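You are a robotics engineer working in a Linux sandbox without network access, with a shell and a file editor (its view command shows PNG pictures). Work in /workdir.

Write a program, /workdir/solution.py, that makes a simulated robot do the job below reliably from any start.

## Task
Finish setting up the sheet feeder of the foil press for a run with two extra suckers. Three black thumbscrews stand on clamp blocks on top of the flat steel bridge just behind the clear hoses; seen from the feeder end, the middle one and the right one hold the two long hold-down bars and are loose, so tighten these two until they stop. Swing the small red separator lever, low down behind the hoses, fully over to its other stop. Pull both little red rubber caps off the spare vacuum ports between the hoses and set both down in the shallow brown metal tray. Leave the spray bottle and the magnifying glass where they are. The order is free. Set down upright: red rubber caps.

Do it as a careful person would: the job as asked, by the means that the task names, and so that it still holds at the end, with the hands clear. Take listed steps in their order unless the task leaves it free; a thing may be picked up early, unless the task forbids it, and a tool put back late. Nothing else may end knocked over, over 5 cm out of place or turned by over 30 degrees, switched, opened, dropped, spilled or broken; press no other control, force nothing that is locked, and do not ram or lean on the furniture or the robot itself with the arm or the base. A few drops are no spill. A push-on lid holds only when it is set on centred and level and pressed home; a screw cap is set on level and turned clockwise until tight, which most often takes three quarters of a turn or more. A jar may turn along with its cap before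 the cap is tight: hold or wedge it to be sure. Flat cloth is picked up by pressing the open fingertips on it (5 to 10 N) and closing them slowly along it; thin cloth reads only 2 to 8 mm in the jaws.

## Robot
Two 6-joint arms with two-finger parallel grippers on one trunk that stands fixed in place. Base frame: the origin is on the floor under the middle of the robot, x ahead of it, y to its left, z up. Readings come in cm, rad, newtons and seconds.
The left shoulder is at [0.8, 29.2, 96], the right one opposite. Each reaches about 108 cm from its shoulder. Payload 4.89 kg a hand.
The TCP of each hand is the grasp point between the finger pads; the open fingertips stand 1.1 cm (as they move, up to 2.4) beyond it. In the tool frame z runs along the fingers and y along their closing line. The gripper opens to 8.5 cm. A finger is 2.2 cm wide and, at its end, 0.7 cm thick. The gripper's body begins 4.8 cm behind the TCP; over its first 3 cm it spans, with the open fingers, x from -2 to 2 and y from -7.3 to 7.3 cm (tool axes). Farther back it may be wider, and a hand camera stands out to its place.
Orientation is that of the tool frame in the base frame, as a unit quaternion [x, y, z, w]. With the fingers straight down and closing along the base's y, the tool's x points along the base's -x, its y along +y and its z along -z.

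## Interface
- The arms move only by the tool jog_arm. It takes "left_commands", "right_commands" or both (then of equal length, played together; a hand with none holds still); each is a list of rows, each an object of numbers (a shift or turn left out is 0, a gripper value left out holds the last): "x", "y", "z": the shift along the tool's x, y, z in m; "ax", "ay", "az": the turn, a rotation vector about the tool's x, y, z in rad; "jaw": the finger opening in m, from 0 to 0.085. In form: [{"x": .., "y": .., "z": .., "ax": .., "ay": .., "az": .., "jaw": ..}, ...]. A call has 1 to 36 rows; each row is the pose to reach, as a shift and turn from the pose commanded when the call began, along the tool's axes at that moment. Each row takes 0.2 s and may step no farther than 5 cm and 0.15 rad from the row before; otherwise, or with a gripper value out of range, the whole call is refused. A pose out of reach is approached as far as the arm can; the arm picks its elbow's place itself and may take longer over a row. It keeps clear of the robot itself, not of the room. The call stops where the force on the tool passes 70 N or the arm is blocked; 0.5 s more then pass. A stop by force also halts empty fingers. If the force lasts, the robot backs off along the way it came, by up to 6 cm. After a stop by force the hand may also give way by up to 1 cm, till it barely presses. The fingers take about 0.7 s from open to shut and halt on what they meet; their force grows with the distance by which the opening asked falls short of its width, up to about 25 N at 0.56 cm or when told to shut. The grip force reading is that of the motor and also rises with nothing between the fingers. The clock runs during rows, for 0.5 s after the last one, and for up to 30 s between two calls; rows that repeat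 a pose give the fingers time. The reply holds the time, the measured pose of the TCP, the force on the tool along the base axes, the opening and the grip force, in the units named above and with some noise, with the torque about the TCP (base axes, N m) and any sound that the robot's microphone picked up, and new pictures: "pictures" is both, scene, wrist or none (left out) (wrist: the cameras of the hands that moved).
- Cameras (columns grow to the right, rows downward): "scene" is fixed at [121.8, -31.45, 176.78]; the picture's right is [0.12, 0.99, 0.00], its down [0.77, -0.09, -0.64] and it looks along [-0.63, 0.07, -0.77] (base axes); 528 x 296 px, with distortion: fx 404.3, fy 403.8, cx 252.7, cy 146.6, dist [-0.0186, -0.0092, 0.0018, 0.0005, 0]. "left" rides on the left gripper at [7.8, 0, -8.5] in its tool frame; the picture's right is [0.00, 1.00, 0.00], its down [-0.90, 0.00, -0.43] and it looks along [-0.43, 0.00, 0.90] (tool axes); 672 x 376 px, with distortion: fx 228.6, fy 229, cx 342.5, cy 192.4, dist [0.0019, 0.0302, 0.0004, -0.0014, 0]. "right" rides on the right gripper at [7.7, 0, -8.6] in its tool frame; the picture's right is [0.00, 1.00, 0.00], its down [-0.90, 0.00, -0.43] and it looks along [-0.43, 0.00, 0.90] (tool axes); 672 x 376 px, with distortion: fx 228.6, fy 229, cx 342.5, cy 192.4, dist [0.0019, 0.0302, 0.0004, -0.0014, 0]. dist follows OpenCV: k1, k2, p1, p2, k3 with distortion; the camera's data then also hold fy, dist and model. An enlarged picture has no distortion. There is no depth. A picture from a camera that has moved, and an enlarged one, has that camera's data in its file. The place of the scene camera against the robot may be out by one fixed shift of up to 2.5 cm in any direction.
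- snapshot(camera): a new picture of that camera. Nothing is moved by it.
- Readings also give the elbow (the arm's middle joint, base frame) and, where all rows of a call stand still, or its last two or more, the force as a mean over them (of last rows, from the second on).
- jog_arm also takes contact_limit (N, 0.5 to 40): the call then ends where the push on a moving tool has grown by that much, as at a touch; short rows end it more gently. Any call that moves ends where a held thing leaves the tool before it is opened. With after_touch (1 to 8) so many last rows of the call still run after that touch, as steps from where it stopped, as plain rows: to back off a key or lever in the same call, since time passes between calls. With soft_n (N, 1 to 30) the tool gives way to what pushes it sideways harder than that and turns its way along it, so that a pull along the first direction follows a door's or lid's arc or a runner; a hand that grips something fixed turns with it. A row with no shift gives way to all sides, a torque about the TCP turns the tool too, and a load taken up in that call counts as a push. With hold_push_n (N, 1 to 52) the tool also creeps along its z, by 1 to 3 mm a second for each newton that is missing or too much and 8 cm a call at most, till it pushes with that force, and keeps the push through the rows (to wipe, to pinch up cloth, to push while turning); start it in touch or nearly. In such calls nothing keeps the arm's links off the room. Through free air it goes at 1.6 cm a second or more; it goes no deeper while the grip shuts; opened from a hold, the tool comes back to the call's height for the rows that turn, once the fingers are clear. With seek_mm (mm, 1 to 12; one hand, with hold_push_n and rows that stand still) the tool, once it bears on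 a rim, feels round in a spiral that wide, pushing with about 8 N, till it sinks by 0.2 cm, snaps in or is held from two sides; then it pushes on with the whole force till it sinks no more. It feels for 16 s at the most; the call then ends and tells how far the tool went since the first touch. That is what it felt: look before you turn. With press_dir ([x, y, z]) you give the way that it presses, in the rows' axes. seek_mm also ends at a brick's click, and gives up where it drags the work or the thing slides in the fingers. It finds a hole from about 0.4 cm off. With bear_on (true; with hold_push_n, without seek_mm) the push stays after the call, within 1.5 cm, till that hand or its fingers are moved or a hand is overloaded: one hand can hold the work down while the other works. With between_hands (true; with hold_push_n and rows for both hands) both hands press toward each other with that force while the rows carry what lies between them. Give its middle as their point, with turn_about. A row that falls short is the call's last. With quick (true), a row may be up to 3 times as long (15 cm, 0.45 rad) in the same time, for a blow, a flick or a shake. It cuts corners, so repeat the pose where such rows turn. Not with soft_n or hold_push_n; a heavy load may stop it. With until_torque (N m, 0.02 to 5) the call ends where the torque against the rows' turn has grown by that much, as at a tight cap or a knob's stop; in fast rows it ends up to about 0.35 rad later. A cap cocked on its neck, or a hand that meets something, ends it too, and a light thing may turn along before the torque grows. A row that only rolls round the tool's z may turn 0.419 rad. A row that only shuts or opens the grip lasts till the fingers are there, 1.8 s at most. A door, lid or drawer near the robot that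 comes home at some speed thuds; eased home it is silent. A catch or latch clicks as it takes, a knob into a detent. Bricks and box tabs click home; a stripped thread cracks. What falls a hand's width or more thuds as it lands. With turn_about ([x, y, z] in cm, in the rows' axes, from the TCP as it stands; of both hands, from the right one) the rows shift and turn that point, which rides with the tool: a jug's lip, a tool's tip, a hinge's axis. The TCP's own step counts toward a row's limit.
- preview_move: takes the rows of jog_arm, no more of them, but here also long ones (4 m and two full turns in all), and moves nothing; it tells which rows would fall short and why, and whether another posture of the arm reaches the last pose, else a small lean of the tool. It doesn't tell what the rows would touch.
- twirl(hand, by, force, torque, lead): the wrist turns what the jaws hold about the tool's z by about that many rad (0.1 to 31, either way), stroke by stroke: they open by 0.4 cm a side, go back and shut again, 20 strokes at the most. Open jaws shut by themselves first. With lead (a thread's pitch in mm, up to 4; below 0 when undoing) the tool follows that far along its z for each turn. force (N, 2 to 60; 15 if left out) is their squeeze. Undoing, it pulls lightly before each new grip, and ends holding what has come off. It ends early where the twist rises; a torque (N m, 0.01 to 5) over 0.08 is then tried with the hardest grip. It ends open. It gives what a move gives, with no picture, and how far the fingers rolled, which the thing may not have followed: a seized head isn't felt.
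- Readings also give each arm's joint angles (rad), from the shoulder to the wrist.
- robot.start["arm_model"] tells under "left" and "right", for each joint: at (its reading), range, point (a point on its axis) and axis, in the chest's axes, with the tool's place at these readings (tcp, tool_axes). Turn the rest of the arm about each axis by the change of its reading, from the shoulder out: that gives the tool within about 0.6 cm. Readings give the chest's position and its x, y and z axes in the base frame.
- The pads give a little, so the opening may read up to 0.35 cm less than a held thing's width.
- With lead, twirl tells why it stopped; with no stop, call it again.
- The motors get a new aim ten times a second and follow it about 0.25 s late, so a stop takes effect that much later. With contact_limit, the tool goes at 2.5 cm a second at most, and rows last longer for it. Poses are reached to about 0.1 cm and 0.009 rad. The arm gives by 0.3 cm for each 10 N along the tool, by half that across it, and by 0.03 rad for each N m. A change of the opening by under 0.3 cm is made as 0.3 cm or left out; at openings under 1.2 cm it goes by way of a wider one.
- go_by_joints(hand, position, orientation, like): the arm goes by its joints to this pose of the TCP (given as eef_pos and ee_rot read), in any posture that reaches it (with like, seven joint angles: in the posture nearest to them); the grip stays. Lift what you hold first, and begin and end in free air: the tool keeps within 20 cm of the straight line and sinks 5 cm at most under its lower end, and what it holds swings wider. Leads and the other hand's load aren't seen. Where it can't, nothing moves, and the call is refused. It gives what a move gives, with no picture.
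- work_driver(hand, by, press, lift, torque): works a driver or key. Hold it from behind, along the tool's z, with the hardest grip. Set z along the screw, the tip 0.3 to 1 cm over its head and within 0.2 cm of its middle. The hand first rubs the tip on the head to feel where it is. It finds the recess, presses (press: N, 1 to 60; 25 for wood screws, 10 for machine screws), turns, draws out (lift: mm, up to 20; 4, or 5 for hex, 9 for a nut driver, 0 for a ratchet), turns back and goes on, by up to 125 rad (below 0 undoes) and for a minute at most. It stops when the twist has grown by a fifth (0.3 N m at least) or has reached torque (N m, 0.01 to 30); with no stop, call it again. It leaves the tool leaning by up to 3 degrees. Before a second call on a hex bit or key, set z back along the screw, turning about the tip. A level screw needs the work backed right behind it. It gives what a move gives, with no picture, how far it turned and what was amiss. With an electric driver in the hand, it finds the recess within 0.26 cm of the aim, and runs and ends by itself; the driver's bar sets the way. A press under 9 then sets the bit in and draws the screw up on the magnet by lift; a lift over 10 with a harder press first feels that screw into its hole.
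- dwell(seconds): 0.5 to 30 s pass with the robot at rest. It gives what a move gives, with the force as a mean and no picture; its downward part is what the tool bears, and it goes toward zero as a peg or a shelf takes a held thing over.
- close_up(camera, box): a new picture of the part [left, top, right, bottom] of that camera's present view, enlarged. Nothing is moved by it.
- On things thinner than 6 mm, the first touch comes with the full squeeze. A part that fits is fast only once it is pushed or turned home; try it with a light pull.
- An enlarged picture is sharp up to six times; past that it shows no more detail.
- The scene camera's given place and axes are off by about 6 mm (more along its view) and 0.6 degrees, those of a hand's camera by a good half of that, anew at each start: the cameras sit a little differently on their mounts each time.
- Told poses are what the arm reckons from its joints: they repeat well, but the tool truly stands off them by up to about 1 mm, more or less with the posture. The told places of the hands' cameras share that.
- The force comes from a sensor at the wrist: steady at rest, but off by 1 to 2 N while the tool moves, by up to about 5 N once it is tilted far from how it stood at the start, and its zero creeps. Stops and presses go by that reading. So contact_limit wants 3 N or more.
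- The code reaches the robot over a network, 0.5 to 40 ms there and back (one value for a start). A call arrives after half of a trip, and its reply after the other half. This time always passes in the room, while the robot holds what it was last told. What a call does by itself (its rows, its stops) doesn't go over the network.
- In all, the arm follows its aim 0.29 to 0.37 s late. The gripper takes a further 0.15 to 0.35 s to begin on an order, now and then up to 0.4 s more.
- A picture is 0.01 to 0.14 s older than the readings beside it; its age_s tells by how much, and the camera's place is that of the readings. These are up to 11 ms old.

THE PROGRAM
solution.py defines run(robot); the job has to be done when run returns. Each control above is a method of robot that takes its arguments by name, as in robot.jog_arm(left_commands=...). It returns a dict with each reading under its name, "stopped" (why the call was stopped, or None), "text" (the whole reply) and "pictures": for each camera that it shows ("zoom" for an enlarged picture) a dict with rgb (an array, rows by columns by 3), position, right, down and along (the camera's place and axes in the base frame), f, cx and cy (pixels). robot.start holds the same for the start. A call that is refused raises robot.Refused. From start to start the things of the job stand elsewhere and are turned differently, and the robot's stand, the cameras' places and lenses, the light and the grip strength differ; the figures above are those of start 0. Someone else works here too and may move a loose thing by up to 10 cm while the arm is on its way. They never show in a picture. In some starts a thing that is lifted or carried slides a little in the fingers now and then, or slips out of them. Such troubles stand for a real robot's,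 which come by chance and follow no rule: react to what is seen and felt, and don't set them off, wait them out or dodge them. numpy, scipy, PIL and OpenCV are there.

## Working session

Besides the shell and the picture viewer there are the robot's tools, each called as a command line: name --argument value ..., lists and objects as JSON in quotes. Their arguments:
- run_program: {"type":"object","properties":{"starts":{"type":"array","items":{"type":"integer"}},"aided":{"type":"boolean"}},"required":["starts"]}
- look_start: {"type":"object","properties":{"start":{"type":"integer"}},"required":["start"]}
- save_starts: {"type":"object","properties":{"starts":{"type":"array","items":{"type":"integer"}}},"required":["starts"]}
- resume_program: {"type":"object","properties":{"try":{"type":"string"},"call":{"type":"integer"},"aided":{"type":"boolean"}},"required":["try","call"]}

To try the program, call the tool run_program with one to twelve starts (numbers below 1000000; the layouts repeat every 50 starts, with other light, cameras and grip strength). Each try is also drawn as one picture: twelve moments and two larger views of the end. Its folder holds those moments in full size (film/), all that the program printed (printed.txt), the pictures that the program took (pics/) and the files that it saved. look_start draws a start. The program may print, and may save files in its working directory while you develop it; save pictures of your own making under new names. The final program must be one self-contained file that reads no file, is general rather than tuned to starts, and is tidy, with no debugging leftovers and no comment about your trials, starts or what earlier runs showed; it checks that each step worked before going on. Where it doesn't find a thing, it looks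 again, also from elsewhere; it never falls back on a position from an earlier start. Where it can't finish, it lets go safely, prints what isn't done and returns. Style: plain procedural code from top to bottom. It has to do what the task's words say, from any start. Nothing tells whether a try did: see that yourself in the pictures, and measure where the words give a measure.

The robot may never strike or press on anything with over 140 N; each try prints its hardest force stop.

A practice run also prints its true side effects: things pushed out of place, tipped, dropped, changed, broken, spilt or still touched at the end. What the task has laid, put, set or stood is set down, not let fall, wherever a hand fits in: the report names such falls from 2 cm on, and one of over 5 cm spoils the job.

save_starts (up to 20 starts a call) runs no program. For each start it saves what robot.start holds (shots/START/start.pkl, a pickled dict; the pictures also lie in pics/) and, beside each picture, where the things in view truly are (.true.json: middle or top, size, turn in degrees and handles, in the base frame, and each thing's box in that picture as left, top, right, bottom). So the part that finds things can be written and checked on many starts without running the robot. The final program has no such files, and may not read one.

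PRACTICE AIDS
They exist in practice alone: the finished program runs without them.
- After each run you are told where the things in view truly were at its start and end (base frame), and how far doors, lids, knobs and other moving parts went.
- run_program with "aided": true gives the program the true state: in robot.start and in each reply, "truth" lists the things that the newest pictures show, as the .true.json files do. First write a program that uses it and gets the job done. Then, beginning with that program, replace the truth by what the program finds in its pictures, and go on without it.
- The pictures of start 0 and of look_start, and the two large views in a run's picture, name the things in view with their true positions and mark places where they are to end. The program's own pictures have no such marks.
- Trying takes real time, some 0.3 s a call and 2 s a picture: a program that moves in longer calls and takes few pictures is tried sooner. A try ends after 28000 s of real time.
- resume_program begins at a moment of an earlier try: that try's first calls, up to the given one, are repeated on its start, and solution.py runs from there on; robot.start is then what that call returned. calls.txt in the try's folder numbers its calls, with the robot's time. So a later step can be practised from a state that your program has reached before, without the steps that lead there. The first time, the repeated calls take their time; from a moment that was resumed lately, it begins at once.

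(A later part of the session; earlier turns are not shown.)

View /tmp/m.png

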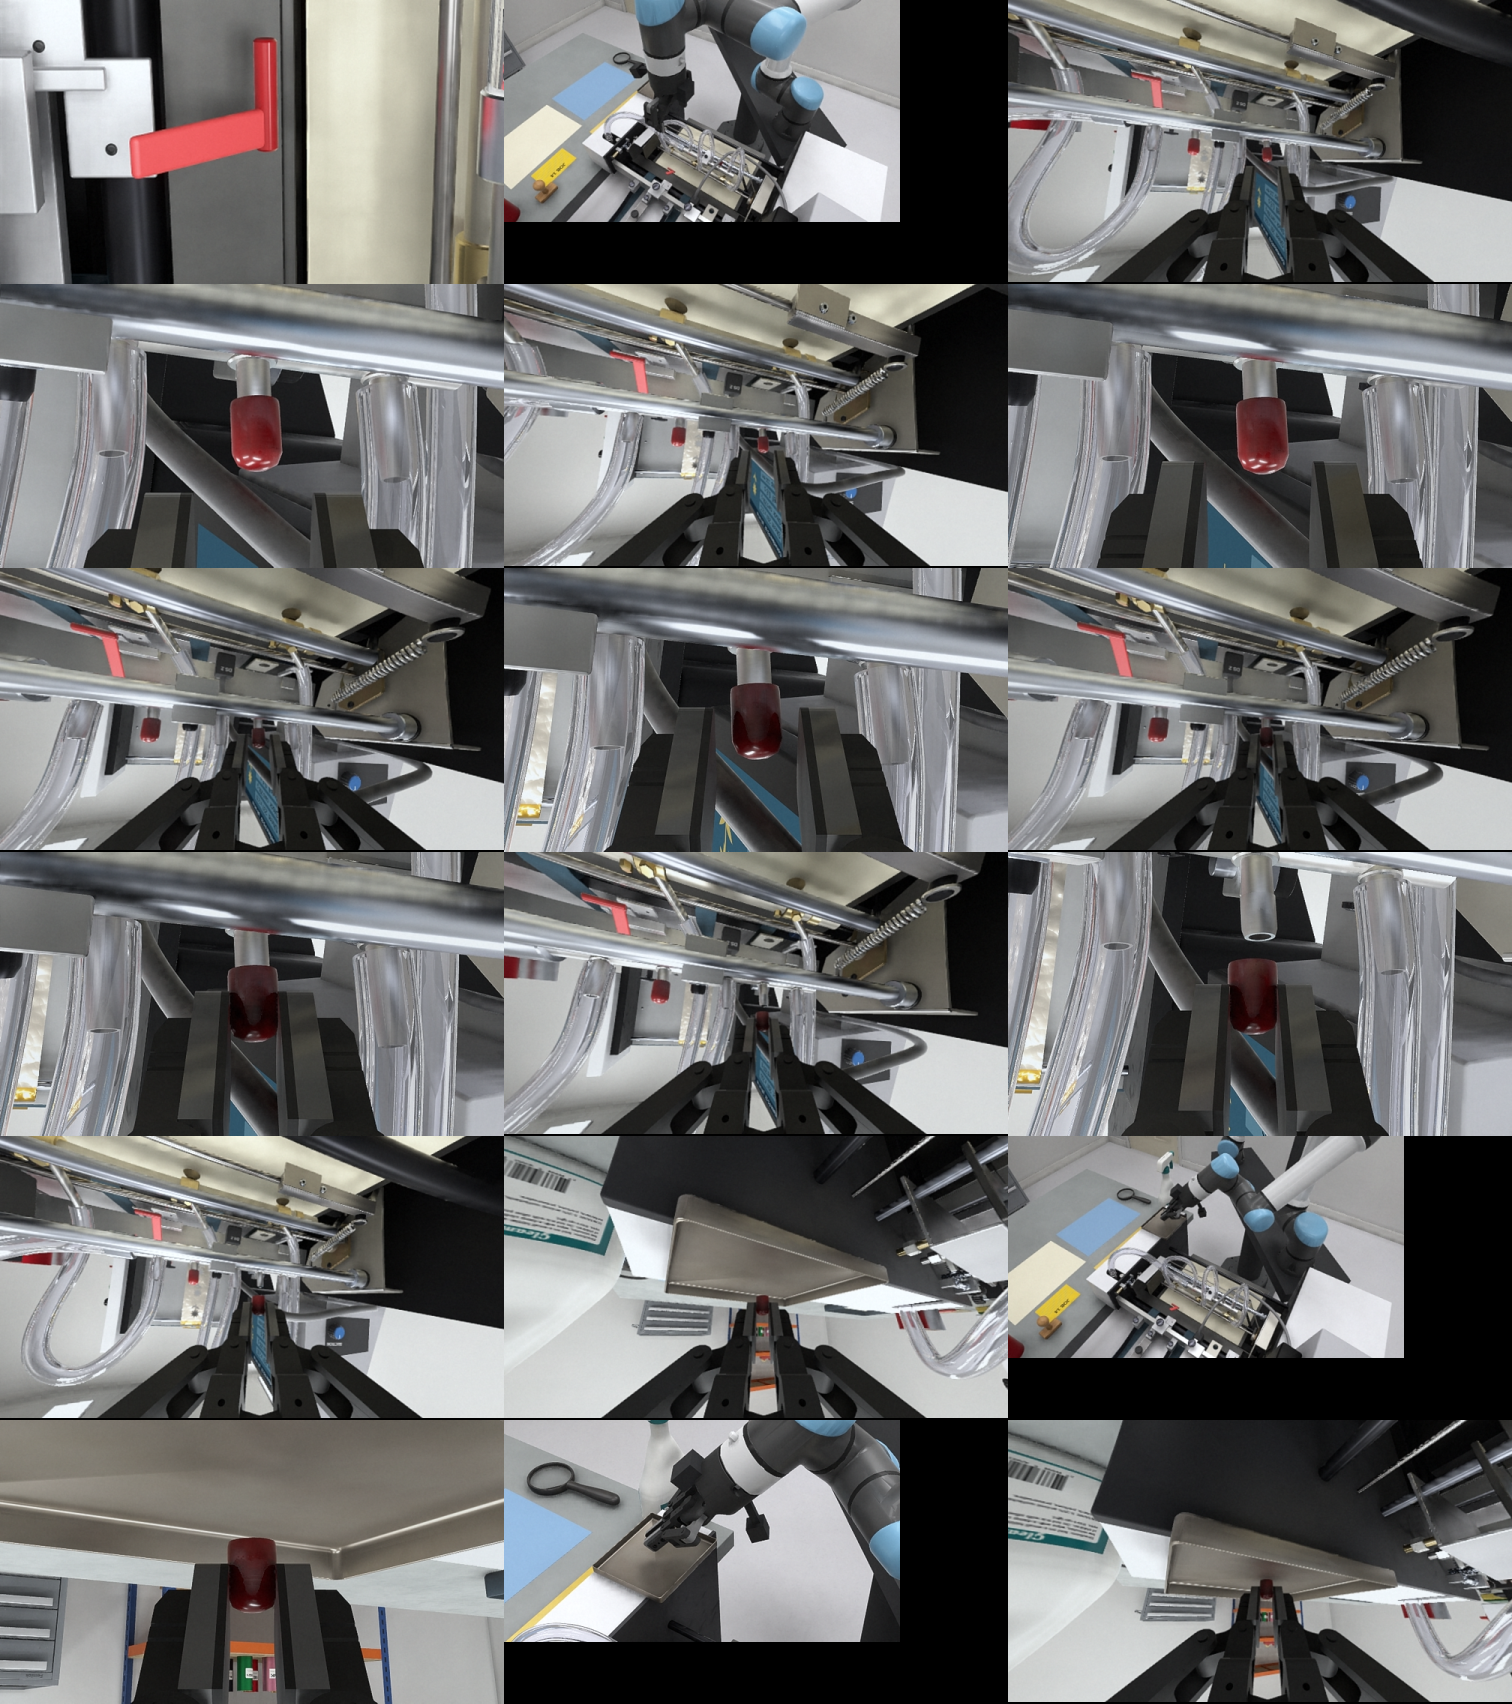

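```bash
cd /workdir; cat > dev/full1.py <<'E'
import pickle
import cv2
import numpy as np
from scipy.spatial.transform import Rotation
np.set_printoptions(suppress=True,precision=2)
LAYOUT = {
    'right thumbscrew': (0.0, 0.0, 97.15),
    'middle thumbscrew': (0.0, 10.5, 97.1),
    'spare thumbscrew': (0.1, 22.7, 97.25),
    'lever': (-8.6, -0.7, 91.1),
    'right cap': (-15.6, 4.75, 98.2),
    'left cap': (-15.6, 11.9, 98.2),
}
DOWN = np.diag([-1.0, 1.0, -1.0])
UP = np.array([0.0, 0.0, 1.0])
job = {}
KEEP=[];LOG=[]
def turn(axis, degrees):
    return Rotation.from_euler(axis, degrees, degrees=True).as_matrix()
def facing(heading, pitch=0.0):
    return turn('z', heading) @ turn('y', -pitch) @ DOWN
def to_base(point):
    return job['origin'] + np.asarray(point, float) @ job['axes'].T
def to_press(point):
    return (np.asarray(point, float) - job['origin']) @ job['axes']
def tool_pose(hand='left'):
    reply = job['reply']
    return np.array(reply[hand + '_eef_pos'], float), Rotation.from_quat(reply[hand + '_ee_rot']).as_matrix()
def spare_reach(position, axes):
    wrist = position - 24.2 * axes[:, 2] - to_press(job['shoulder'])
    bearing = np.arctan2(wrist[1], wrist[0]) + np.arcsin(min(1.0, 13.4 / np.hypot(*wrist[:2])))
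    across = np.array([-np.sin(bearing), np.cos(bearing), 0.0])
    link = np.cross(across, axes[:, 2])
    link *= np.sign(link[:2] @ wrist[:2]) / np.linalg.norm(link)
    return 81.7 - np.linalg.norm(wrist - 10.0 * link + 13.4 * across)
def bearing_of(point):
    way = np.asarray(point, float) - to_press(job['shoulder'])
    return np.degrees(np.arctan2(way[1], way[0]))
def leaned(point, axes, offset=(0.0, 0.0, 0.0)):
    outward = turn('z', bearing_of(point))
    for lean in np.arange(0.0, 70.0, 0.5):
        tool = outward @ turn('y', -lean) @ outward.T @ axes
        position = np.asarray(point, float) - tool @ offset
        if spare_reach(position, tool) > 0.6:
            break
    return position, tool
def move(poses, step=4.0, swing=0.13, jaw=None, hand='left', tag='', **options):
    path = [job['aim'].get(hand) or tool_pose(hand)]
    for position, axes in poses:
        start, start_axes = path[-1]
        shift = to_base(position) - start
        twist = Rotation.from_matrix(start_axes.T @ job['axes'] @ axes).as_rotvec()
        count = int(max(np.linalg.norm(shift) / step, np.linalg.norm(twist) / swing)) + 1
        for share in np.arange(1, count + 1) / count:
            path.append((start + share * shift, start_axes @ Rotation.from_rotvec(share * twist).as_matrix()))
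    LOG.append((tag,hand,path,jaw or job['reply'][hand+'_grip_width']))
    for first in range(0, len(path) - 1, 36):
        (start, start_axes), *part = path[first:first + 37]
        rows = []
        for position, axes in part:
            values = np.r_[(position - start) @ start_axes / 100, Rotation.from_matrix(start_axes.T @ axes).as_rotvec()]
            rows.append(dict(zip(('x', 'y', 'z', 'ax', 'ay', 'az'), values.tolist())))
            if jaw is not None:
                rows[-1]['jaw'] = jaw / 100
        job['reply'] = job['robot'].jog_arm(**{hand + '_commands': rows}, **options)
        arrived = not job['reply']['stopped'] and 'out of reach' not in job['reply']['text']
        job['aim'][hand] = part[-1] if arrived else None
        if not arrived:
            report(tag,hand,path[-1])
            return False
    report(tag,hand,path[-1])
    return True
def report(tag,hand='left',goal=None):
    r=job['reply'];q,Q=tool_pose(hand); p,R=goal or (q,Q); F=job['axes']
    extra=[l[:60] for l in r['text'].split('\n') if not l.startswith(('time_s','left_','right_','chest','left joints','right joints','pictures'))]
    print(f"{tag:8s}t{r['time_s']} at",to_press(q),'err',F.T@(q-p),'F',np.round(F.T@r[hand+'_force'],1),'T',F.T@r[hand+'_torque'],'w',r[hand+'_grip_width'],r[hand+'_finger_force'],*extra)
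def grip(width):
    job['reply'] = job['robot'].jog_arm(left_commands=[{'jaw': width / 100}] * 2)
    report('grip')
    return job['reply']['left_grip_width']
def show(r,*names):
    for t in r.get('truth') or []:
        if any(n in t['name'] for n in names) and 'centre' in t:
            print('      *',t['name'],np.round(to_press(t['centre']),1),{k:t[k] for k in('tilt','now','yaw') if k in t})
def look(tag,*zooms,names=()):
    robot=job['robot']
    job['reply']=r=robot.jog_arm(left_commands=[{}],pictures='wrist'); job['aim']['left']=None
    pic=r['pictures']['left']; KEEP.append((tag,None,pic,tool_pose(),r['truth'],r['left_grip_width'])); show(r,*names)
    for name,q,half in zooms:
        d=to_base(q)-pic['position']; z=d@pic['along']
        u=pic['cx']+pic['f']*(d@pic['right'])/z; v=pic['cy']+pic['f']*(d@pic['down'])/z; w=max(pic['f']*half/z,32)
        b=[max(0,u-w),max(0,v-w),min(672,u+w),min(376,v+w)]
        try: KEEP.append((tag,name,robot.close_up(camera='left',box=[int(x) for x in b])['pictures']['zoom'],tool_pose(),None,r['left_grip_width']))
        except robot.Refused as e: print(tag,name,e)
    return r
def Z(*names): return [(n,np.array(LAYOUT[n])+[0,0,2.5*(n=='lever')],4 if n=='lever' else 3) for n in names]
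def tighten(name):
    head=np.array(LAYOUT[name]); start=bearing_of(head)-5
    def hold(angle,pitch,lift=0):
        axes=facing(start-angle,pitch)@turn('z',180)
        return head-1.6*axes[:,2]+lift*UP,axes
    pitch=next(p for p in range(46) if min(spare_reach(*hold(a,p,l)) for a,l in((0,2),(35,0),(35,2)))>0.5)
    print(name,'pitch',pitch)
    move([leaned(*hold(10,pitch,5))],jaw=3.4,step=2,tag='hover')
    look('hover '+name,*Z(name))
    move([hold(0,pitch,2),hold(0,pitch)],step=0.5,contact_limit=8,tag='at')
    stops=0
    for stroke in range(6):
        grip(0)
        free=move([hold(a,pitch) for a in range(5,36,5)],swing=0.03,until_torque=0.2,tag='turn')
        show(job['robot'].snapshot(camera='left'),'left bar' if 'middle' in name else 'right bar')
        grip(3.4)
        move([hold(0,pitch)],tag='back')
        stops=0 if free else stops+1
        if stops==2: break
    move([hold(0,pitch,2),leaned(*hold(10,pitch,5))],step=2,tag='up')
def lever():
    piv=np.array(LAYOUT['lever'])
    def P(a,up=0,dx=0):
        R=turn('y',14-17*a/40)@turn('x',-10-4*a/40)@facing(90)
        return leaned(piv+turn('y',a)@[-.15,0,3.8]+[dx,0,up],R,(0,1.0,2.4))
    move([leaned([-1,-1,103],facing(95))],step=2,tag='in',jaw=2)
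    move([P(25,4)],step=1,tag='in')
    look('lever near',*Z('lever'))
    move([P(0,1.8,-.5),P(0,0,-.5)],step=.5,contact_limit=8,tag='at')
    move([P(a) for a in range(0,55,5)],step=.15,contact_limit=4,tag='push')
    move([P(38,0,-.3),P(38,2.5,-.3),P(25,4.5)],step=1,tag='off')
    look('lever done',*Z('lever'),names=['lever'])
    move([leaned([-1,-1,103],facing(95)),leaned([1,-1,108],facing(100)),leaned([-1,0,116],facing(100)),leaned([-10,0,118],facing(90))],step=2,tag='out')
def cap_hold(centre,axes):
    tool=axes@facing(0,42)
    return centre+axes@[-0.3,0,-0.5]-tool@[1.1,0,2.4],tool
def tray_truth(r):
    for t in r['truth']:
        if t['name']=='shallow parts tray' and 'top' in t: job['tray']=to_press(t['top'])
def look_tray(tag):
    move([leaned(job['tray']+[0,6,14],facing(-75,20))],tag='tray')
    r=look(tag,('tray',job['tray'],10),names=['cap','parts tray','bottle','glass']); tray_truth(r)
def cap(name,yaw,side):
    c=np.array(LAYOUT[name]); A=turn('y',-21)@turn('z',yaw); p,R=cap_hold(c,A); back=-(A@facing(0,60))[:,2]
    move([(p+7*back+[0,0,6],R),(p+7*back+[0,0,2],R),(p+4*back,R)],jaw=1.8,step=2.5,tag='pre')
    look('pre '+name,*Z(name))
    move([(p,R)],step=.4,contact_limit=12,tag='at')
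    grip(0)
    p1=p+1.6*A[:,2]
    move([(p1,R)],step=.2,tag='pull')
    out=p1+5*back*[1,1,0]
    move([(out,R)],step=1,tag='out')
    look('held '+name,('held',c+out-p,2),names=['cap'])
    move([(out+[-2,-1,9],R)],tag='lift',step=2.5)
    look_tray('carry '+name)
    t=job['tray']+[side*2,1,0.72]
    hd=next(h for h in range(-90,-30,3) if spare_reach(*cap_hold(t+4*UP,turn('z',h)))>0.6); print('heading',hd)
    q,Q=cap_hold(t,turn('z',hd))
    move([leaned(q+6*UP,Q),(q+1.5*UP,Q)],step=2,tag='over')
    look('over '+name,('held',t+1.5*UP,2),names=['cap','parts tray'])
    move([(q-.6*UP,Q)],step=.1,contact_limit=3,tag='down')
    grip(2.0)
    move([(q+3*UP,Q)],step=1,tag='up')
    look('set '+name,('set',t,3),names=['cap'])
    move([leaned(q+6*UP,Q)],tag='up')
    look_tray('after '+name)
def run(robot):
    job.update(robot=robot,reply=robot.start,aim={},origin=np.zeros(3),axes=np.eye(3))
    job['shoulder']=np.array(robot.start['arm_model']['left']['point'][0])+robot.start['chest position']
    T={t['name']:t for t in robot.start['truth']}
    for hand in('right','left'):
        p,R=tool_pose(hand); move([(np.r_[p[:2],138],R)],hand=hand)
    move([([32,-42,138],DOWN)],hand='right')
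    for p,hd in (([45,30,138],0),([38,55,138],45)):
        move([leaned(p,facing(hd))],tag='survey'); r=look('survey'); T.update({t['name']:t for t in r['truth']})
    a=np.array(T['near right bar thumbscrew']['pivot'][:2]);b=np.array(T['near left bar thumbscrew']['pivot'][:2])
    y=(b-a); yaw=np.degrees(np.arctan2(-y[0],y[1])); yaw=round(yaw/5)*5
    job['origin']=np.r_[a,0]; job['axes']=turn('z',yaw); job['tray']=np.array([-30.6,-21.5,99.4])
    try:
        move([leaned([-24,4,128],facing(0))],tag='v0'); look('v0')
        move([leaned([-25,8,111],facing(0,40))],tag='v5'); look('v5',*Z('right cap','left cap'))
        move([leaned([-22,6,118],facing(0,10)),leaned([-12,5,118],facing(0))],tag='v2'); look('v2',*Z('right cap','lever','right thumbscrew','middle thumbscrew'))
        move([leaned([-10,0,118],facing(90))],tag='v3'); look('v3',*Z('right cap','lever','right thumbscrew','middle thumbscrew'))
        move([leaned([-5,7,117],facing(135))],tag='v4'); look('v4',*Z('right cap','lever','right thumbscrew','middle thumbscrew','spare thumbscrew'))
        move([leaned([1,9,112],facing(135))],tag='in',jaw=3.4)
        tighten('middle thumbscrew'); tighten('right thumbscrew'); lever()
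        grip(8.5); look('v3b',*Z('lever'))
        move([leaned([-20,3,118],facing(45)),leaned([-25,6,116],facing(0,30))],tag='toc',jaw=1.8)
        cap('right cap',0,1)
        move([leaned([-27,4,114],facing(0,35))],tag='toc')
        cap('left cap',20,-1)
        move([leaned([-32,0,128],facing(-30))],tag='end')
    finally:
        pickle.dump((KEEP,job['origin'],yaw,LOG),open('keep.pkl','wb'))
E
cp dev/full1.py solution.py
```

```text
(no output)
```

run_program --starts '[0,54]' --aided true

```text
start 0: the program ran to its end; ended at 196 s after 139 calls; force stops 0; side effects: none; picture: runs/010_start0/film.png
truly, at the start (base frame, cm): near left bar thumbscrew middle [89.6, 1.0, 96.8], turned to 60.0 degrees (shut 0.0, open 120.0); red separator lever middle [81.0, -10.5, 92.6], turned to 0.0 degrees (shut 0.0, open 40.0); near right bar thumbscrew middle [89.6, -9.5, 96.9], turned to 60.0 degrees (shut 0.0, open 120.0); right red port cap middle [74.0, -4.8, 98.2], turned -91.0 degrees; shallow parts tray top [59.0, -31.0, 99.4], turned -90.0 degrees; left red port cap middle [74.0, 2.4, 98.2], turned -91.0 degrees; spray bottle middle [43.6, -45.5, 101.5], turned 5.0 degrees; magnifying glass middle [44.0, -62.0, 88.9], turned -85.0 degrees; spray bottle trigger middle [40.0, -45.8, 110.5], turned to -0.0 degrees (shut 0.0, open 20.0); shallow parts tray middle [59.0, -31.0, 99.7], turned -90.0 degrees; left sucker hose middle [75.7, 7.6, 101.2]; middle sucker hose middle [75.7, -2.3, 102.2]; main vacuum hose middle [78.9, -24.5, 101.3]; right sucker hose middle [75.6, -12.9, 101.6]; grey sensor cable middle [81.5, 14.8, 99.1]; blank cream card middle [69.4, -4.0, 87.0], its own corners [[58.9, 10.9, 87.0], [58.9, -18.8, 87.0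], [79.9, -18.8, 87.0], [79.9, 10.9, 87.0]], 100% lying open
truly, at the end (base frame, cm): near left bar thumbscrew middle [89.6, 1.0, 96.8], turned to 0.5 degrees (shut 0.0, open 120.0); red separator lever middle [81.9, -10.5, 92.2], turned to 40.0 degrees (shut 0.0, open 40.0); near right bar thumbscrew middle [89.6, -9.5, 96.9], turned to 0.6 degrees (shut 0.0, open 120.0); right red port cap middle [61.0, -30.0, 100.2], turned 180.0 degrees; shallow parts tray top [59.0, -31.0, 99.4], turned -90.0 degrees; left red port cap middle [57.0, -30.1, 100.2], turned 164.0 degrees; spray bottle middle [43.6, -45.5, 101.5], turned 5.0 degrees; magnifying glass middle [44.0, -62.0, 88.9], turned -85.0 degrees; spray bottle trigger middle [40.0, -45.8, 110.5], turned to -0.0 degrees (shut 0.0, open 20.0); right sucker hose middle [75.6, -12.9, 101.6]; middle sucker hose middle [75.7, -2.3, 102.2]; shallow parts tray middle [59.0, -31.0, 99.7], turned -90.0 degrees; left sucker hose middle [75.7, 7.6, 101.2]; main vacuum hose middle [78.9, -24.5, 101.3]; sucker bar middle [74.8, -4.8, 89.8], slid to -0.02 (shut 0.0, open 0.8); sucker carriage middle [75.2, -3.4, 90.2], slid to -0.0 (shut 0.0, open 5.0)
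truly, parts that move: near left bar thumbscrew turns from 0 (shut) to 120 (open) degrees: 60 at the start, 0.3 to 60.6 on the way, 0.5 at the end; red separator lever turns from 0 (shut) to 40 (open) degrees: 0 at the start, 0 to 40 on the way, 40 at the end; near right bar thumbscrew turns from 0 (shut) to 120 (open) degrees: 60 at the start, 0.1 to 60.3 on the way, 0.6 at the end; spray bottle trigger turns from 0 (shut) to 20 (open) degrees: -0 at the start, -0 to -0 on the way, -0 at the end; sucker carriage slides from 0 (shut) to 50 (open) mm: -0 at the start, -0 to -0 on the way, -0 at the end; sucker bar slides from 0 (shut) to 8 (open) mm: -0.2 at the start, -0.2 to -0.2 on the way, -0.2 at the end; middle strap thumbscrew turns from 0 (shut) to 120 (open) degrees: 0 at the start, 0 to 0 on the way, 0 at the end; right strap thumbscrew turns from 0 (shut) to 120 (open) degrees: 0 at the start, 0 to 0 on the way, 0 at the end
0.1] T [-0.14 -0.18 -0.38] w 1.04 24.8
      * right red port cap [-28.6 -20.5 100.2] {'tilt': 1, 'yaw': 180.0}
      * left red port cap [-20.8  10.5  99.6] {'tilt': 20, 'yaw': -87.0}
lift    t175.0 at [-24.55   9.01 110.18] err [-0.   -0.04 -0.03] F [-1.2  2.2  0. ] T [-0.14 -0.18 -0.37] w 1.04 24.9
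tray    t178.5 at [-30.46 -15.61 113.35] err [ 0.14 -0.11 -0.05] F [ 0.1  0.3 -0.7] T [-0.07  0.04  0.  ] w 1.04 24.9
      * right red port cap [-28.6 -20.5 100.2] {'tilt': 1, 'yaw': 180.0}
      * left red port cap [-30.4 -15.9 110.9] {'tilt': 23, 'yaw': -179.0}
      * spray bottle [-46.  -36.  101.5] {'tilt': 0, 'yaw': 5.0}
      * magnifying glass [-45.6 -52.5  88.9] {'tilt': 0, 'yaw': -85.0}
      * shallow parts tray [-30.6 -21.5  99.7] {'tilt': 1, 'yaw': -90.0}
      * spray bottle trigger [-49.6 -36.3 110.5] {'now': -0.0}
heading -90
over    t181.5 at [-32.68 -19.41 103.61] err [-0.08  0.   -0.03] F [ 0.1 -0.4 -1.8] T [-0.15  0.03  0.03] w 1.04 25.1
      * right red port cap [-28.6 -20.5 100.2] {'tilt': 1, 'yaw': 180.0}
      * left red port cap [-32.7 -20.6 101.5] {'tilt': 1, 'yaw': 164.0}
      * shallow parts tray [-30.6 -21.5  99.7] {'tilt': 1, 'yaw': -90.0}
down    t186.3 at [-32.56 -19.43 102.37] err [ 0.04 -0.02  0.83] F [-0.2 -0.4 -0.5] T [-0.13 -0.01  0.08] w 1.04 24.6 stopped in row 17 (left hand): the force on the tool changed
grip    t187.8 at [-32.57 -19.43 102.37] err [0. 0. 0.] F [-0.2 -0.1 -1.9] T [-0.19  0.02  0.06] w 2.0 0.1
up      t189.1 at [-32.64 -19.35 105.14] err [-0.04  0.06  0.  ] F [-0.2 -0.1 -2.4] T [-0.24  0.    0.05] w 2.0 0.1
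      * right red port cap [-28.6 -20.5 100.2] {'tilt': 1, 'yaw': 180.0}
      * left red port cap [-32.6 -20.6 100.2] {'tilt': 1, 'yaw': 164.0}
up      t190.9 at [-32.61 -19.39 108.1 ] err [-0.01  0.02 -0.04] F [-0.1 -0.5 -1.9] T [-0.16  0.02  0.04] w 2.0 0.2
tray    t192.4 at [-30.51 -15.44 113.34] err [ 0.09  0.06 -0.06] F [ 0.1  0.4 -0.9] T [-0.09  0.    0.01] w 2.0 0.2
      * right red port cap [-28.6 -20.5 100.2] {'tilt': 1, 'yaw': 180.0}
      * left red port cap [-32.6 -20.6 100.2] {'tilt': 1, 'yaw': 164.0}
      * spray bottle [-46.  -36.  101.5] {'tilt': 0, 'yaw': 5.0}
      * magnifying glass [-45.6 -52.5  88.9] {'tilt': 0, 'yaw': -85.0}
      * shallow parts tray [-30.6 -21.5  99.7] {'tilt': 1, 'yaw': -90.0}
      * spray bottle trigger [-49.6 -36.3 110.5] {'now': -0.0}
end     t195.6 at [-31.9   -0.05 128.09] err [ 0.1  -0.05  0.09] F [-0.2  0.6 -1. ] T [-0.1  -0.03  0.01] w 2.0 0.2

start 54: the program ran to its end; ended at 192 s after 139 calls; force stops 0; side effects: none; picture: runs/010_start54/film.png
truly, at the start (base frame, cm): near left bar thumbscrew middle [59.1, 74.7, 96.8], turned to 60.0 degrees (shut 0.0, open 120.0); red separator lever middle [61.1, 60.5, 92.6], turned to 0.0 degrees (shut 0.0, open 40.0); near right bar thumbscrew middle [66.5, 67.3, 96.9], turned to 60.0 degrees (shut 0.0, open 120.0); right red port cap middle [52.2, 59.6, 98.2], turned -46.0 degrees; shallow parts tray top [60.1, 30.4, 99.4], turned -45.0 degrees; left red port cap middle [47.1, 64.7, 98.2], turned -46.0 degrees; spray bottle middle [52.0, 12.5, 101.5], turned 135.0 degrees; magnifying glass middle [67.9, -0.3, 88.9], turned -40.0 degrees; spray bottle trigger middle [54.6, 9.9, 110.5], turned to -0.0 degrees (shut 0.0, open 20.0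); blue suction knob middle [39.0, 91.5, 107.2], turned to 0.0 degrees (shut -120.0, open 120.0); grey sensor cable middle [43.6, 78.7, 99.1]; left sucker hose middle [44.6, 69.5, 101.2]; spare clamp thumbscrew middle [50.5, 83.3, 96.9], turned to 0.0 degrees (shut 0.0, open 120.0)
truly, at the end (base frame, cm): near left bar thumbscrew middle [59.1, 74.7, 96.8], turned to 0.1 degrees (shut 0.0, open 120.0); red separator lever middle [61.8, 61.2, 92.2], turned to 40.0 degrees (shut 0.0, open 40.0); near right bar thumbscrew middle [66.5, 67.3, 96.9], turned to 0.0 degrees (shut 0.0, open 120.0); right red port cap middle [60.8, 32.5, 100.2], turned -134.0 degrees; shallow parts tray top [60.1, 30.4, 99.4], turned -45.0 degrees; left red port cap middle [58.0, 29.7, 100.2], turned -154.0 degrees; spray bottle middle [52.0, 12.5, 101.5], turned 135.0 degrees; magnifying glass middle [67.9, -0.3, 88.9], turned -40.0 degrees; right sucker hose middle [59.0, 55.0, 101.6]; middle sucker hose middle [51.6, 62.5, 102.2]; shallow parts tray middle [60.1, 30.4, 99.7], turned -45.0 degrees; left sucker hose middle [44.6, 69.5, 101.2]; main vacuum hose middle [69.6, 49.2, 101.3]; spray bottle trigger middle [54.6, 9.9, 110.5], turned to -0.0 degrees (shut 0.0, open 20.0); sucker bar middle [52.7, 60.2, 89.8], slid to -0.02 (shut 0.0, open 0.8); sucker carriage middle [52.1, 61.4, 90.2], slid to -0.0 (shut 0.0, open 5.0)
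truly, parts that move: near left bar thumbscrew turns from 0 (shut) to 120 (open) degrees: 60 at the start, 0.1 to 60 on the way, 0.1 at the end; red separator lever turns from 0 (shut) to 40 (open) degrees: 0 at the start, 0 to 40 on the way, 40 at the end; near right bar thumbscrew turns from 0 (shut) to 120 (open) degrees: 60 at the start, -0 to 60.1 on the way, 0 at the end; spray bottle trigger turns from 0 (shut) to 20 (open) degrees: -0 at the start, -0 to -0 on the way, -0 at the end; blue suction knob turns from -120 (shut) to 120 (open) degrees: 0 at the start, 0 to 0 on the way, 0 at the end; spare clamp thumbscrew turns from 0 (shut) to 120 (open) degrees: 0 at the start, 0 to 0 on the way, 0 at the end; sucker carriage slides from 0 (shut) to 50 (open) mm: -0 at the start, -0 to -0 on the way, -0 at the end; sucker bar slides from 0 (shut) to 8 (open) mm: -0.2 at the start, -0.2 to -0.2 on the way, -0.2 at the end
3] T [0.08 0.21 0.13] w 1.07 23.5
      * right red port cap [-28.6 -20.6 100.2] {'tilt': 1, 'yaw': -134.0}
      * left red port cap [-20.8  10.3  99.7] {'tilt': 21, 'yaw': -46.0}
lift    t171.2 at [-24.57   8.96 110.25] err [-0.03 -0.09  0.04] F [ 0.5 -1.2  1.4] T [0.08 0.22 0.11] w 1.07 23.4
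tray    t174.7 at [-30.67 -15.63 113.3 ] err [-0.06 -0.06 -0.1 ] F [ 0.4 -0.1 -0.1] T [ 0.03  0.01 -0.02] w 1.07 23.0
      * right red port cap [-28.6 -20.6 100.2] {'tilt': 1, 'yaw': -134.0}
      * left red port cap [-30.6 -15.9 111. ] {'tilt': 23, 'yaw': -137.0}
      * spray bottle [-49.  -28.5 101.5] {'tilt': 0, 'yaw': 135.0}
      * magnifying glass [-46.8 -48.8  88.9] {'tilt': 0, 'yaw': -40.0}
      * shallow parts tray [-30.6 -21.6  99.7] {'tilt': 1, 'yaw': -45.0}
      * spray bottle trigger [-49.  -32.2 110.5] {'now': -0.0}
heading -90
over    t177.7 at [-32.56 -19.47 103.68] err [0.06 0.01 0.04] F [ 0.4 -0.8 -0.2] T [ 0.11 -0.04 -0.01] w 1.07 23.3
      * right red port cap [-28.6 -20.6 100.2] {'tilt': 1, 'yaw': -134.0}
      * left red port cap [-32.6 -20.6 101.6] {'tilt': 2, 'yaw': -154.0}
      * shallow parts tray [-30.6 -21.6  99.7] {'tilt': 1, 'yaw': -45.0}
down    t182.5 at [-32.58 -19.46 102.32] err [0.03 0.02 0.78] F [ 0.4 -1.1  0.8] T [ 0.16 -0.06  0.  ] w 1.07 23.6 stopped in row 16 (left hand): the force on the tool changed
grip    t184.0 at [-32.58 -19.46 102.32] err [0. 0. 0.] F [ 0.3 -1.1  0.1] T [ 0.18 -0.05  0.  ] w 2.04 0.1
up      t185.3 at [-32.68 -19.53 105.15] err [-0.06 -0.05  0.01] F [ 0.6 -1.6 -0.6] T [ 0.15 -0.02 -0.04] w 2.04 0.1
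      * right red port cap [-28.6 -20.6 100.2] {'tilt': 1, 'yaw': -134.0}
      * left red port cap [-32.6 -20.6 100.2] {'tilt': 1, 'yaw': -154.0}
up      t187.1 at [-32.63 -19.45 108.11] err [-0.01  0.03 -0.03] F [ 0.3 -0.8 -0.7] T [ 0.06 -0.04 -0.01] w 2.04 0.0
tray    t188.8 at [-30.59 -15.49 113.39] err [ 0.03  0.08 -0.01] F [-0.  -0.6  0.4] T [ 0.12 -0.04  0.01] w 2.04 0.0
      * right red port cap [-28.6 -20.6 100.2] {'tilt': 1, 'yaw': -134.0}
      * left red port cap [-32.6 -20.6 100.2] {'tilt': 1, 'yaw': -154.0}
      * spray bottle [-49.  -28.5 101.5] {'tilt': 0, 'yaw': 135.0}
      * magnifying glass [-46.8 -48.8  88.9] {'tilt': 0, 'yaw': -40.0}
      * shallow parts tray [-30.6 -21.6  99.7] {'tilt': 1, 'yaw': -45.0}
      * spray bottle trigger [-49.  -32.2 110.5] {'now': -0.0}
end     t191.9 at [-32.     0.01 127.88] err [ 0.    0.01 -0.12] F [ 0.1 -0.3  0. ] T [0.04 0.01 0.01] w 2.04 0.0
```

```bash
cd /workdir; grep -v 'spray\|magni\|parts tray' runs/010_start0/printed.txt | cut -c1-190 | head -90
```

```text
        t1.3 at [ 47.8  -29.16 138.02] err [-0.06  0.02  0.02] F [ 0.   0.4 -0.1] T [-0.05 -0.01 -0.02] w 8.53 0.1
        t3.0 at [ 46.03  11.34 137.96] err [ 0.01  0.   -0.04] F [ 0.2  0.2 -0.6] T [-0.03  0.01  0.  ] w 8.53 0.1
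        t5.0 at [ 32.02 -41.95 137.98] err [ 0.02  0.05 -0.02] F [ 0.5  0.3 -0.2] T [-0.04  0.06  0.  ] w 8.53 0.0
survey  t6.7 at [ 44.97  30.02 137.97] err [-0.03  0.02 -0.03] F [ 0.1  0.2 -0.4] T [-0.02  0.02  0.01] w 8.53 0.1
survey  t9.7 at [ 37.99  54.99 138.02] err [-0.01 -0.01  0.02] F [ 0.7 -0.7 -0.7] T [0.1  0.09 0.  ] w 8.53 0.1
v0      t15.6 at [-24.04   4.07 127.89] err [-0.04  0.07 -0.11] F [-0.3  0.4  0. ] T [-0.06 -0.04  0.  ] w 8.53 0.0
v5      t19.3 at [-24.95   8.01 111.04] err [0.05 0.01 0.04] F [-1.3  1.8  1.2] T [-0.17 -0.1  -0.18] w 8.53 0.1
v2      t22.7 at [-12.05   5.07 118.01] err [-0.05  0.07  0.01] F [-1.   0.2  0.1] T [-0.04 -0.16  0.01] w 8.53 0.2
v3      t27.1 at [-10.01  -0.05 117.95] err [-0.01 -0.05 -0.05] F [-0.8  1.1  0. ] T [-0.15 -0.13 -0.04] w 8.53 0.1
v4      t30.4 at [ -5.     6.96 116.97] err [ 0.   -0.04 -0.03] F [-1.1  0.6  0.2] T [-0.06 -0.14  0.01] w 8.53 0.1
in      t33.5 at [  1.03   9.09 112.01] err [0.03 0.09 0.01] F [-1.3  0.9  0.1] T [-0.11 -0.18 -0.01] w 3.36 0.1
middle thumbscrew pitch 17
hover   t35.2 at [ -0.45  10.87 103.7 ] err [-0.1   0.06  0.07] F [-0.4  0.8  0.1] T [-0.11 -0.06 -0.01] w 3.36 0.0
at      t39.3 at [-0.37 10.82 98.7 ] err [0.03 0.08 0.07] F [-0.7  0.8  0.7] T [-0.09 -0.08 -0.02] w 3.36 0.1
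grip    t40.8 at [-0.43 10.71 98.7 ] err [0. 0. 0.] F [-2.3 -2.2  0.1] T [-0.12 -0.13 -0.03] w 2.2 24.9
turn    t45.6 at [-0.2  10.92 98.7 ] err [-0.01 -0.01  0.07] F [-5.3 -2.   0.1] T [ 0.   -0.16  0.02] w 2.2 24.7
      * near left bar thumbscrew [ 0.  10.5 96.8] {'now': 25.9}
grip    t47.6 at [-0.21 10.91 98.69] err [0. 0. 0.] F [-0.8  0.2  0. ] T [-0.04 -0.1   0.04] w 3.45 0.2
back    t49.4 at [-0.36 10.79 98.75] err [0.04 0.05 0.12] F [-0.6  0.7  0.1] T [-0.09 -0.1  -0.01] w 3.45 0.1
grip    t50.9 at [-0.37 10.69 98.64] err [0. 0. 0.] F [-1.9 -1.7  0.6] T [-0.13 -0.04 -0.03] w 2.2 24.7
turn    t55.1 at [-0.26 10.86 98.66] err [-0.07 -0.07  0.03] F [-0.7 -0.6 -0.2] T [-0.09 -0.14 -0.02] w 2.2 25.1 stopped in row 19 (left hand): the torque grew by the amount
      * near left bar thumbscrew [ 0.  10.5 96.8] {'now': 1.2}
grip    t56.6 at [-0.26 10.86 98.66] err [0. 0. 0.] F [-0.6  0.4  0. ] T [-0.05 -0.09  0.01] w 3.45 0.1
back    t58.1 at [-0.36 10.71 98.53] err [ 0.04 -0.03 -0.1 ] F [-0.5  0.6 -0.2] T [-0.07 -0.07 -0.02] w 3.45 0.0
grip    t59.6 at [-0.39 10.68 98.58] err [0. 0. 0.] F [-2.3 -0.9  0.6] T [-0.28 -0.02 -0.05] w 2.2 24.6
turn    t62.7 at [-0.35 10.8  98.59] err [-0.16 -0.13 -0.04] F [-1.2 -0.8 -0.3] T [-0.17  0.03 -0.03] w 2.12 24.8 stopped in row 11 (left hand): the torque grew by the amount
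      * near left bar thumbscrew [ 0.  10.5 96.8] {'now': 0.8}
grip    t64.2 at [-0.35 10.8  98.6 ] err [0. 0. 0.] F [-0.5  1.  -0.1] T [-0.14 -0.07 -0.03] w 3.39 0.2
back    t65.3 at [-0.39 10.76 98.68] err [0.01 0.02 0.05] F [-0.3  0.5 -0.1] T [-0.06 -0.06 -0.03] w 3.39 0.1
up      t66.8 at [ -0.33  10.82 103.62] err [ 0.02  0.01 -0.01] F [-0.7  1.  -0.4] T [-0.15 -0.11 -0.02] w 3.39 0.0
right thumbscrew pitch 31
hover   t68.7 at [ -0.62   0.57 103.53] err [-0.05 -0.03  0.01] F [-0.6  0.9 -0.1] T [-0.13 -0.1  -0.02] w 3.39 0.1
at      t72.5 at [-0.69  0.52 98.52] err [-0.03  0.03 -0.  ] F [-0.9  1.   0.3] T [-0.11 -0.13 -0.03] w 3.39 0.0
grip    t74.0 at [-0.71  0.49 98.52] err [0. 0. 0.] F [-1.5 -0.2  0.3] T [-0.08 -0.22 -0.02] w 2.15 24.8
turn    t78.9 at [-0.29  0.8  98.5 ] err [-0.03  0.02 -0.02] F [-0.9  0.4 -0.6] T [-0.12 -0.06  0.07] w 2.15 24.8
      * near right bar thumbscrew [ 0.   0.  96.9] {'now': 26.0}
grip    t80.4 at [-0.29  0.8  98.51] err [0. 0. 0.] F [-0.9  0.3 -0.6] T [-0.08 -0.12  0.08] w 3.45 0.3
back    t82.1 at [-0.7   0.52 98.58] err [-0.04  0.03  0.06] F [-1.1  1.2  0.2] T [-0.12 -0.16 -0.04] w 3.45 0.0
grip    t83.6 at [-0.71  0.48 98.57] err [0. 0. 0.] F [-2.   0.4  0. ] T [-0.07 -0.22 -0.05] w 2.15 25.1
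turn    t87.7 at [-0.38  0.75 98.58] err [-0.12 -0.03  0.06] F [-1.8  1.2 -0.4] T [-0.14 -0.17  0.03] w 2.15 24.9 stopped in row 18 (left hand): the torque grew by the amount
      * near right bar thumbscrew [ 0.   0.  96.9] {'now': 1.5}
grip    t89.2 at [-0.38  0.75 98.58] err [0. 0. 0.] F [-1.   0.4 -0.7] T [-0.1  -0.14  0.06] w 3.45 0.1
back    t90.7 at [-0.69  0.52 98.55] err [-0.03  0.03  0.03] F [-1.4  1.4  0.3] T [-0.14 -0.19 -0.03] w 3.45 0.0
grip    t92.2 at [-0.7   0.51 98.56] err [0. 0. 0.] F [-1.9  0.8  0.1] T [-0.18 -0.06 -0.05] w 2.15 24.7
turn    t94.6 at [-0.61  0.59 98.55] err [-0.35 -0.19  0.03] F [-0.7  1.1 -0.3] T [-0.14 -0.13 -0.05] w 2.12 24.7 stopped in row 7 (left hand): the torque grew by the amount 
      * near right bar thumbscrew [ 0.   0.  96.9] {'now': 1.0}
grip    t96.2 at [-0.61  0.59 98.55] err [0. 0. 0.] F [-1.   1.2 -0.6] T [-0.18 -0.19 -0.02] w 3.39 0.2
back    t97.2 at [-0.66  0.46 98.54] err [ 0.   -0.03  0.02] F [-1.5  1.3  0.1] T [-0.16 -0.2  -0.03] w 3.39 0.1
up      t98.7 at [ -0.58   0.56 103.57] err [-0.01 -0.04  0.05] F [-1.   0.6 -0.6] T [-0.11 -0.17  0.01] w 3.39 0.1
in      t100.6 at [ -0.98  -1.07 103.08] err [ 0.02 -0.07  0.08] F [-0.7  0.9  0.1] T [-0.1  -0.11 -0.02] w 2.0 0.1
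in      t102.5 at [ -6.29  -0.02 101.04] err [ 0.   -0.04  0.08] F [ 0.   0.  -0.2] T [0.   0.01 0.  ] w 2.0 0.1
at      t106.1 at [-8.14  0.05 97.14] err [-0.02  0.04  0.01] F [ 0.  -0.3 -0.3] T [0.02 0.03 0.03] w 2.0 0.1
push    t111.7 at [-5.43 -0.07 96.52] err [-0.34  0.01  0.44] F [-1.1  0.7 -0.3] T [-0.1  -0.05  0.02] w 2.0 0.1 heard: click stopped in row 25 (left hand): the force on the tool changed
off     t113.8 at [ -6.28   0.   101.45] err [ 0.03 -0.04 -0.01] F [-0.3 -0.1 -0.6] T [-0.01 -0.03  0.  ] w 2.0 0.1
      * red separator lever [-7.7 -1.  92.2] {'now': 40.0}
out     t118.6 at [ -9.93   0.01 118.09] err [0.07 0.01 0.09] F [-0.9  1.   0.2] T [-0.11 -0.11 -0.04] w 2.0 0.0
grip    t120.5 at [ -9.95   0.03 118.07] err [0. 0. 0.] F [-0.9  1.3 -0.1] T [-0.16 -0.12 -0.03] w 8.53 0.0
toc     t125.1 at [-25.01   5.98 115.94] err [-0.01 -0.02 -0.06] F [-0.6  1.6  0.8] T [-0.17 -0.07 -0.14] w 1.83 0.0
pre     t127.6 at [-21.33   4.73 100.31] err [-0.04 -0.02 -0.01] F [-1.7  2.   0.8] T [-0.13 -0.11 -0.3 ] w 1.83 0.0
at      t131.4 at [-17.29   4.7   99.72] err [ 0.05 -0.05  0.02] F [-1.9  2.3  0.5] T [-0.16 -0.15 -0.34] w 1.83 0.1
grip    t132.9 at [-17.3    4.69  99.71] err [0. 0. 0.] F [-1.9  2.5  0.5] T [-0.17 -0.14 -0.36] w 1.04 24.8 heard: pop
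pull    t135.4 at [-17.92   4.77 101.2 ] err [-0.01  0.02  0.01] F [-1.7  2.4  0. ] T [-0.15 -0.2  -0.35] w 1.04 25.1
out     t137.1 at [-22.77   4.74 101.22] err [ 0.08 -0.01  0.03] F [-1.3  2.1  0.1] T [-0.12 -0.15 -0.32] w 1.04 24.8
      * right red port cap [-21.1   4.7  99.7] {'tilt': 21, 'yaw': -90.0}
      * left red port cap [-15.6  11.9  98.2] {'tilt': 21, 'yaw': -91.0}
lift    t139.5 at [-24.81   3.73 110.2 ] err [ 0.04 -0.02  0.01] F [-1.7  1.8 -0.4] T [-0.12 -0.25 -0.31] w 1.04 25.0
tray    t142.6 at [-30.59 -15.53 113.46] err [ 0.01 -0.03  0.06] F [-0.2  0.8 -0.7] T [-0.13 -0.01  0.01] w 0.99 24.8
      * right red port cap [-30.5 -15.7 111.2] {'tilt': 20, 'yaw': -164.0}
      * left red port cap [-15.6  11.9  98.2] {'tilt': 21, 'yaw': -91.0}
heading -90
over    t145.6 at [-28.6  -19.35 103.64] err [0.   0.06 0.  ] F [-0.1 -0.5 -0.8] T [-0.03  0.    0.05] w 0.99 24.5
      * right red port cap [-28.6 -20.4 101.7] {'tilt': 3, 'yaw': -180.0}
      * left red port cap [-15.6  11.9  98.2] {'tilt': 21, 'yaw': -91.0}
down    t150.7 at [-28.61 -19.37 102.2 ] err [-0.01  0.04  0.66] F [-0.3 -0.2 -0.4] T [-0.1   0.    0.06] w 0.99 24.7 stopped in row 18 (left hand): the force on the tool changed
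grip    t152.2 at [-28.6  -19.48 102.2 ] err [0. 0. 0.] F [ 0.   0.  -1.5] T [-0.15  0.02  0.04] w 2.03 0.0
up      t153.5 at [-28.59 -19.39 105.09] err [ 0.01  0.02 -0.05] F [ 0.2 -0.4 -2.3] T [-0.18  0.05  0.01] w 2.03 0.0
      * right red port cap [-28.6 -20.5 100.2] {'tilt': 1, 'yaw': 180.0}
      * left red port cap [-15.6  11.9  98.2] {'tilt': 21, 'yaw': -91.0}
up      t155.3 at [-28.59 -19.39 108.18] err [0.01 0.02 0.04] F [ 0.  -0.2 -1.8] T [-0.15  0.02  0.03] w 2.03 0.1
tray    t156.8 at [-30.61 -15.43 113.41] err [-0.01  0.07  0.01] F [-0.1  0.3 -1.2] T [-0.08 -0.03  0.  ] w 2.03 0.0
      * right red port cap [-28.6 -20.5 100.2] {'tilt': 1, 'yaw': 180.0}
      * left red port cap [-15.6  11.9  98.2] {'tilt': 21, 'yaw': -91.0}
toc     t160.6 at [-26.91   3.98 114.  ] err [ 0.09 -0.02  0.  ] F [-0.9  1.4  0.5] T [-0.15 -0.11 -0.15] w 2.03 0.1
pre     t163.1 at [-20.96  10.29 100.43] err [ 0.07 -0.05  0.01] F [-1.5  2.   0.4] T [-0.14 -0.17 -0.35] w 1.71 0.0
at      t166.8 at [-17.33  11.54  99.78] err [-0.05  0.01  0.06] F [-3.   2.5  0.2] T [-0.19 -0.21 -0.41] w 1.71 0.1
grip    t168.4 at [-17.31  11.5   99.77] err [0. 0. 0.] F [-2.6 -0.6  0.4] T [-0.22 -0.14 -0.47] w 1.07 25.0
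pull    t170.9 at [-17.87  11.57 101.23] err [-0.02  0.04  0.02] F [ 0.   1.5 -1.6] T [-0.15 -0.11 -0.38] w 1.07 24.8 heard: pop
out     t172.6 at [-22.6   10.11 101.25] err [-0.05  0.06  0.04] F [-0.9  2.5 -0.1] T [-0.14 -0.18 -0.38] w 1.04 24.8
      * right red port cap [-28.6 -20.5 100.2] {'tilt': 1, 'yaw': 180.0}
      * left red port cap [-20.8  10.5  99.6] {'tilt': 20, 'yaw': -87.0}
```

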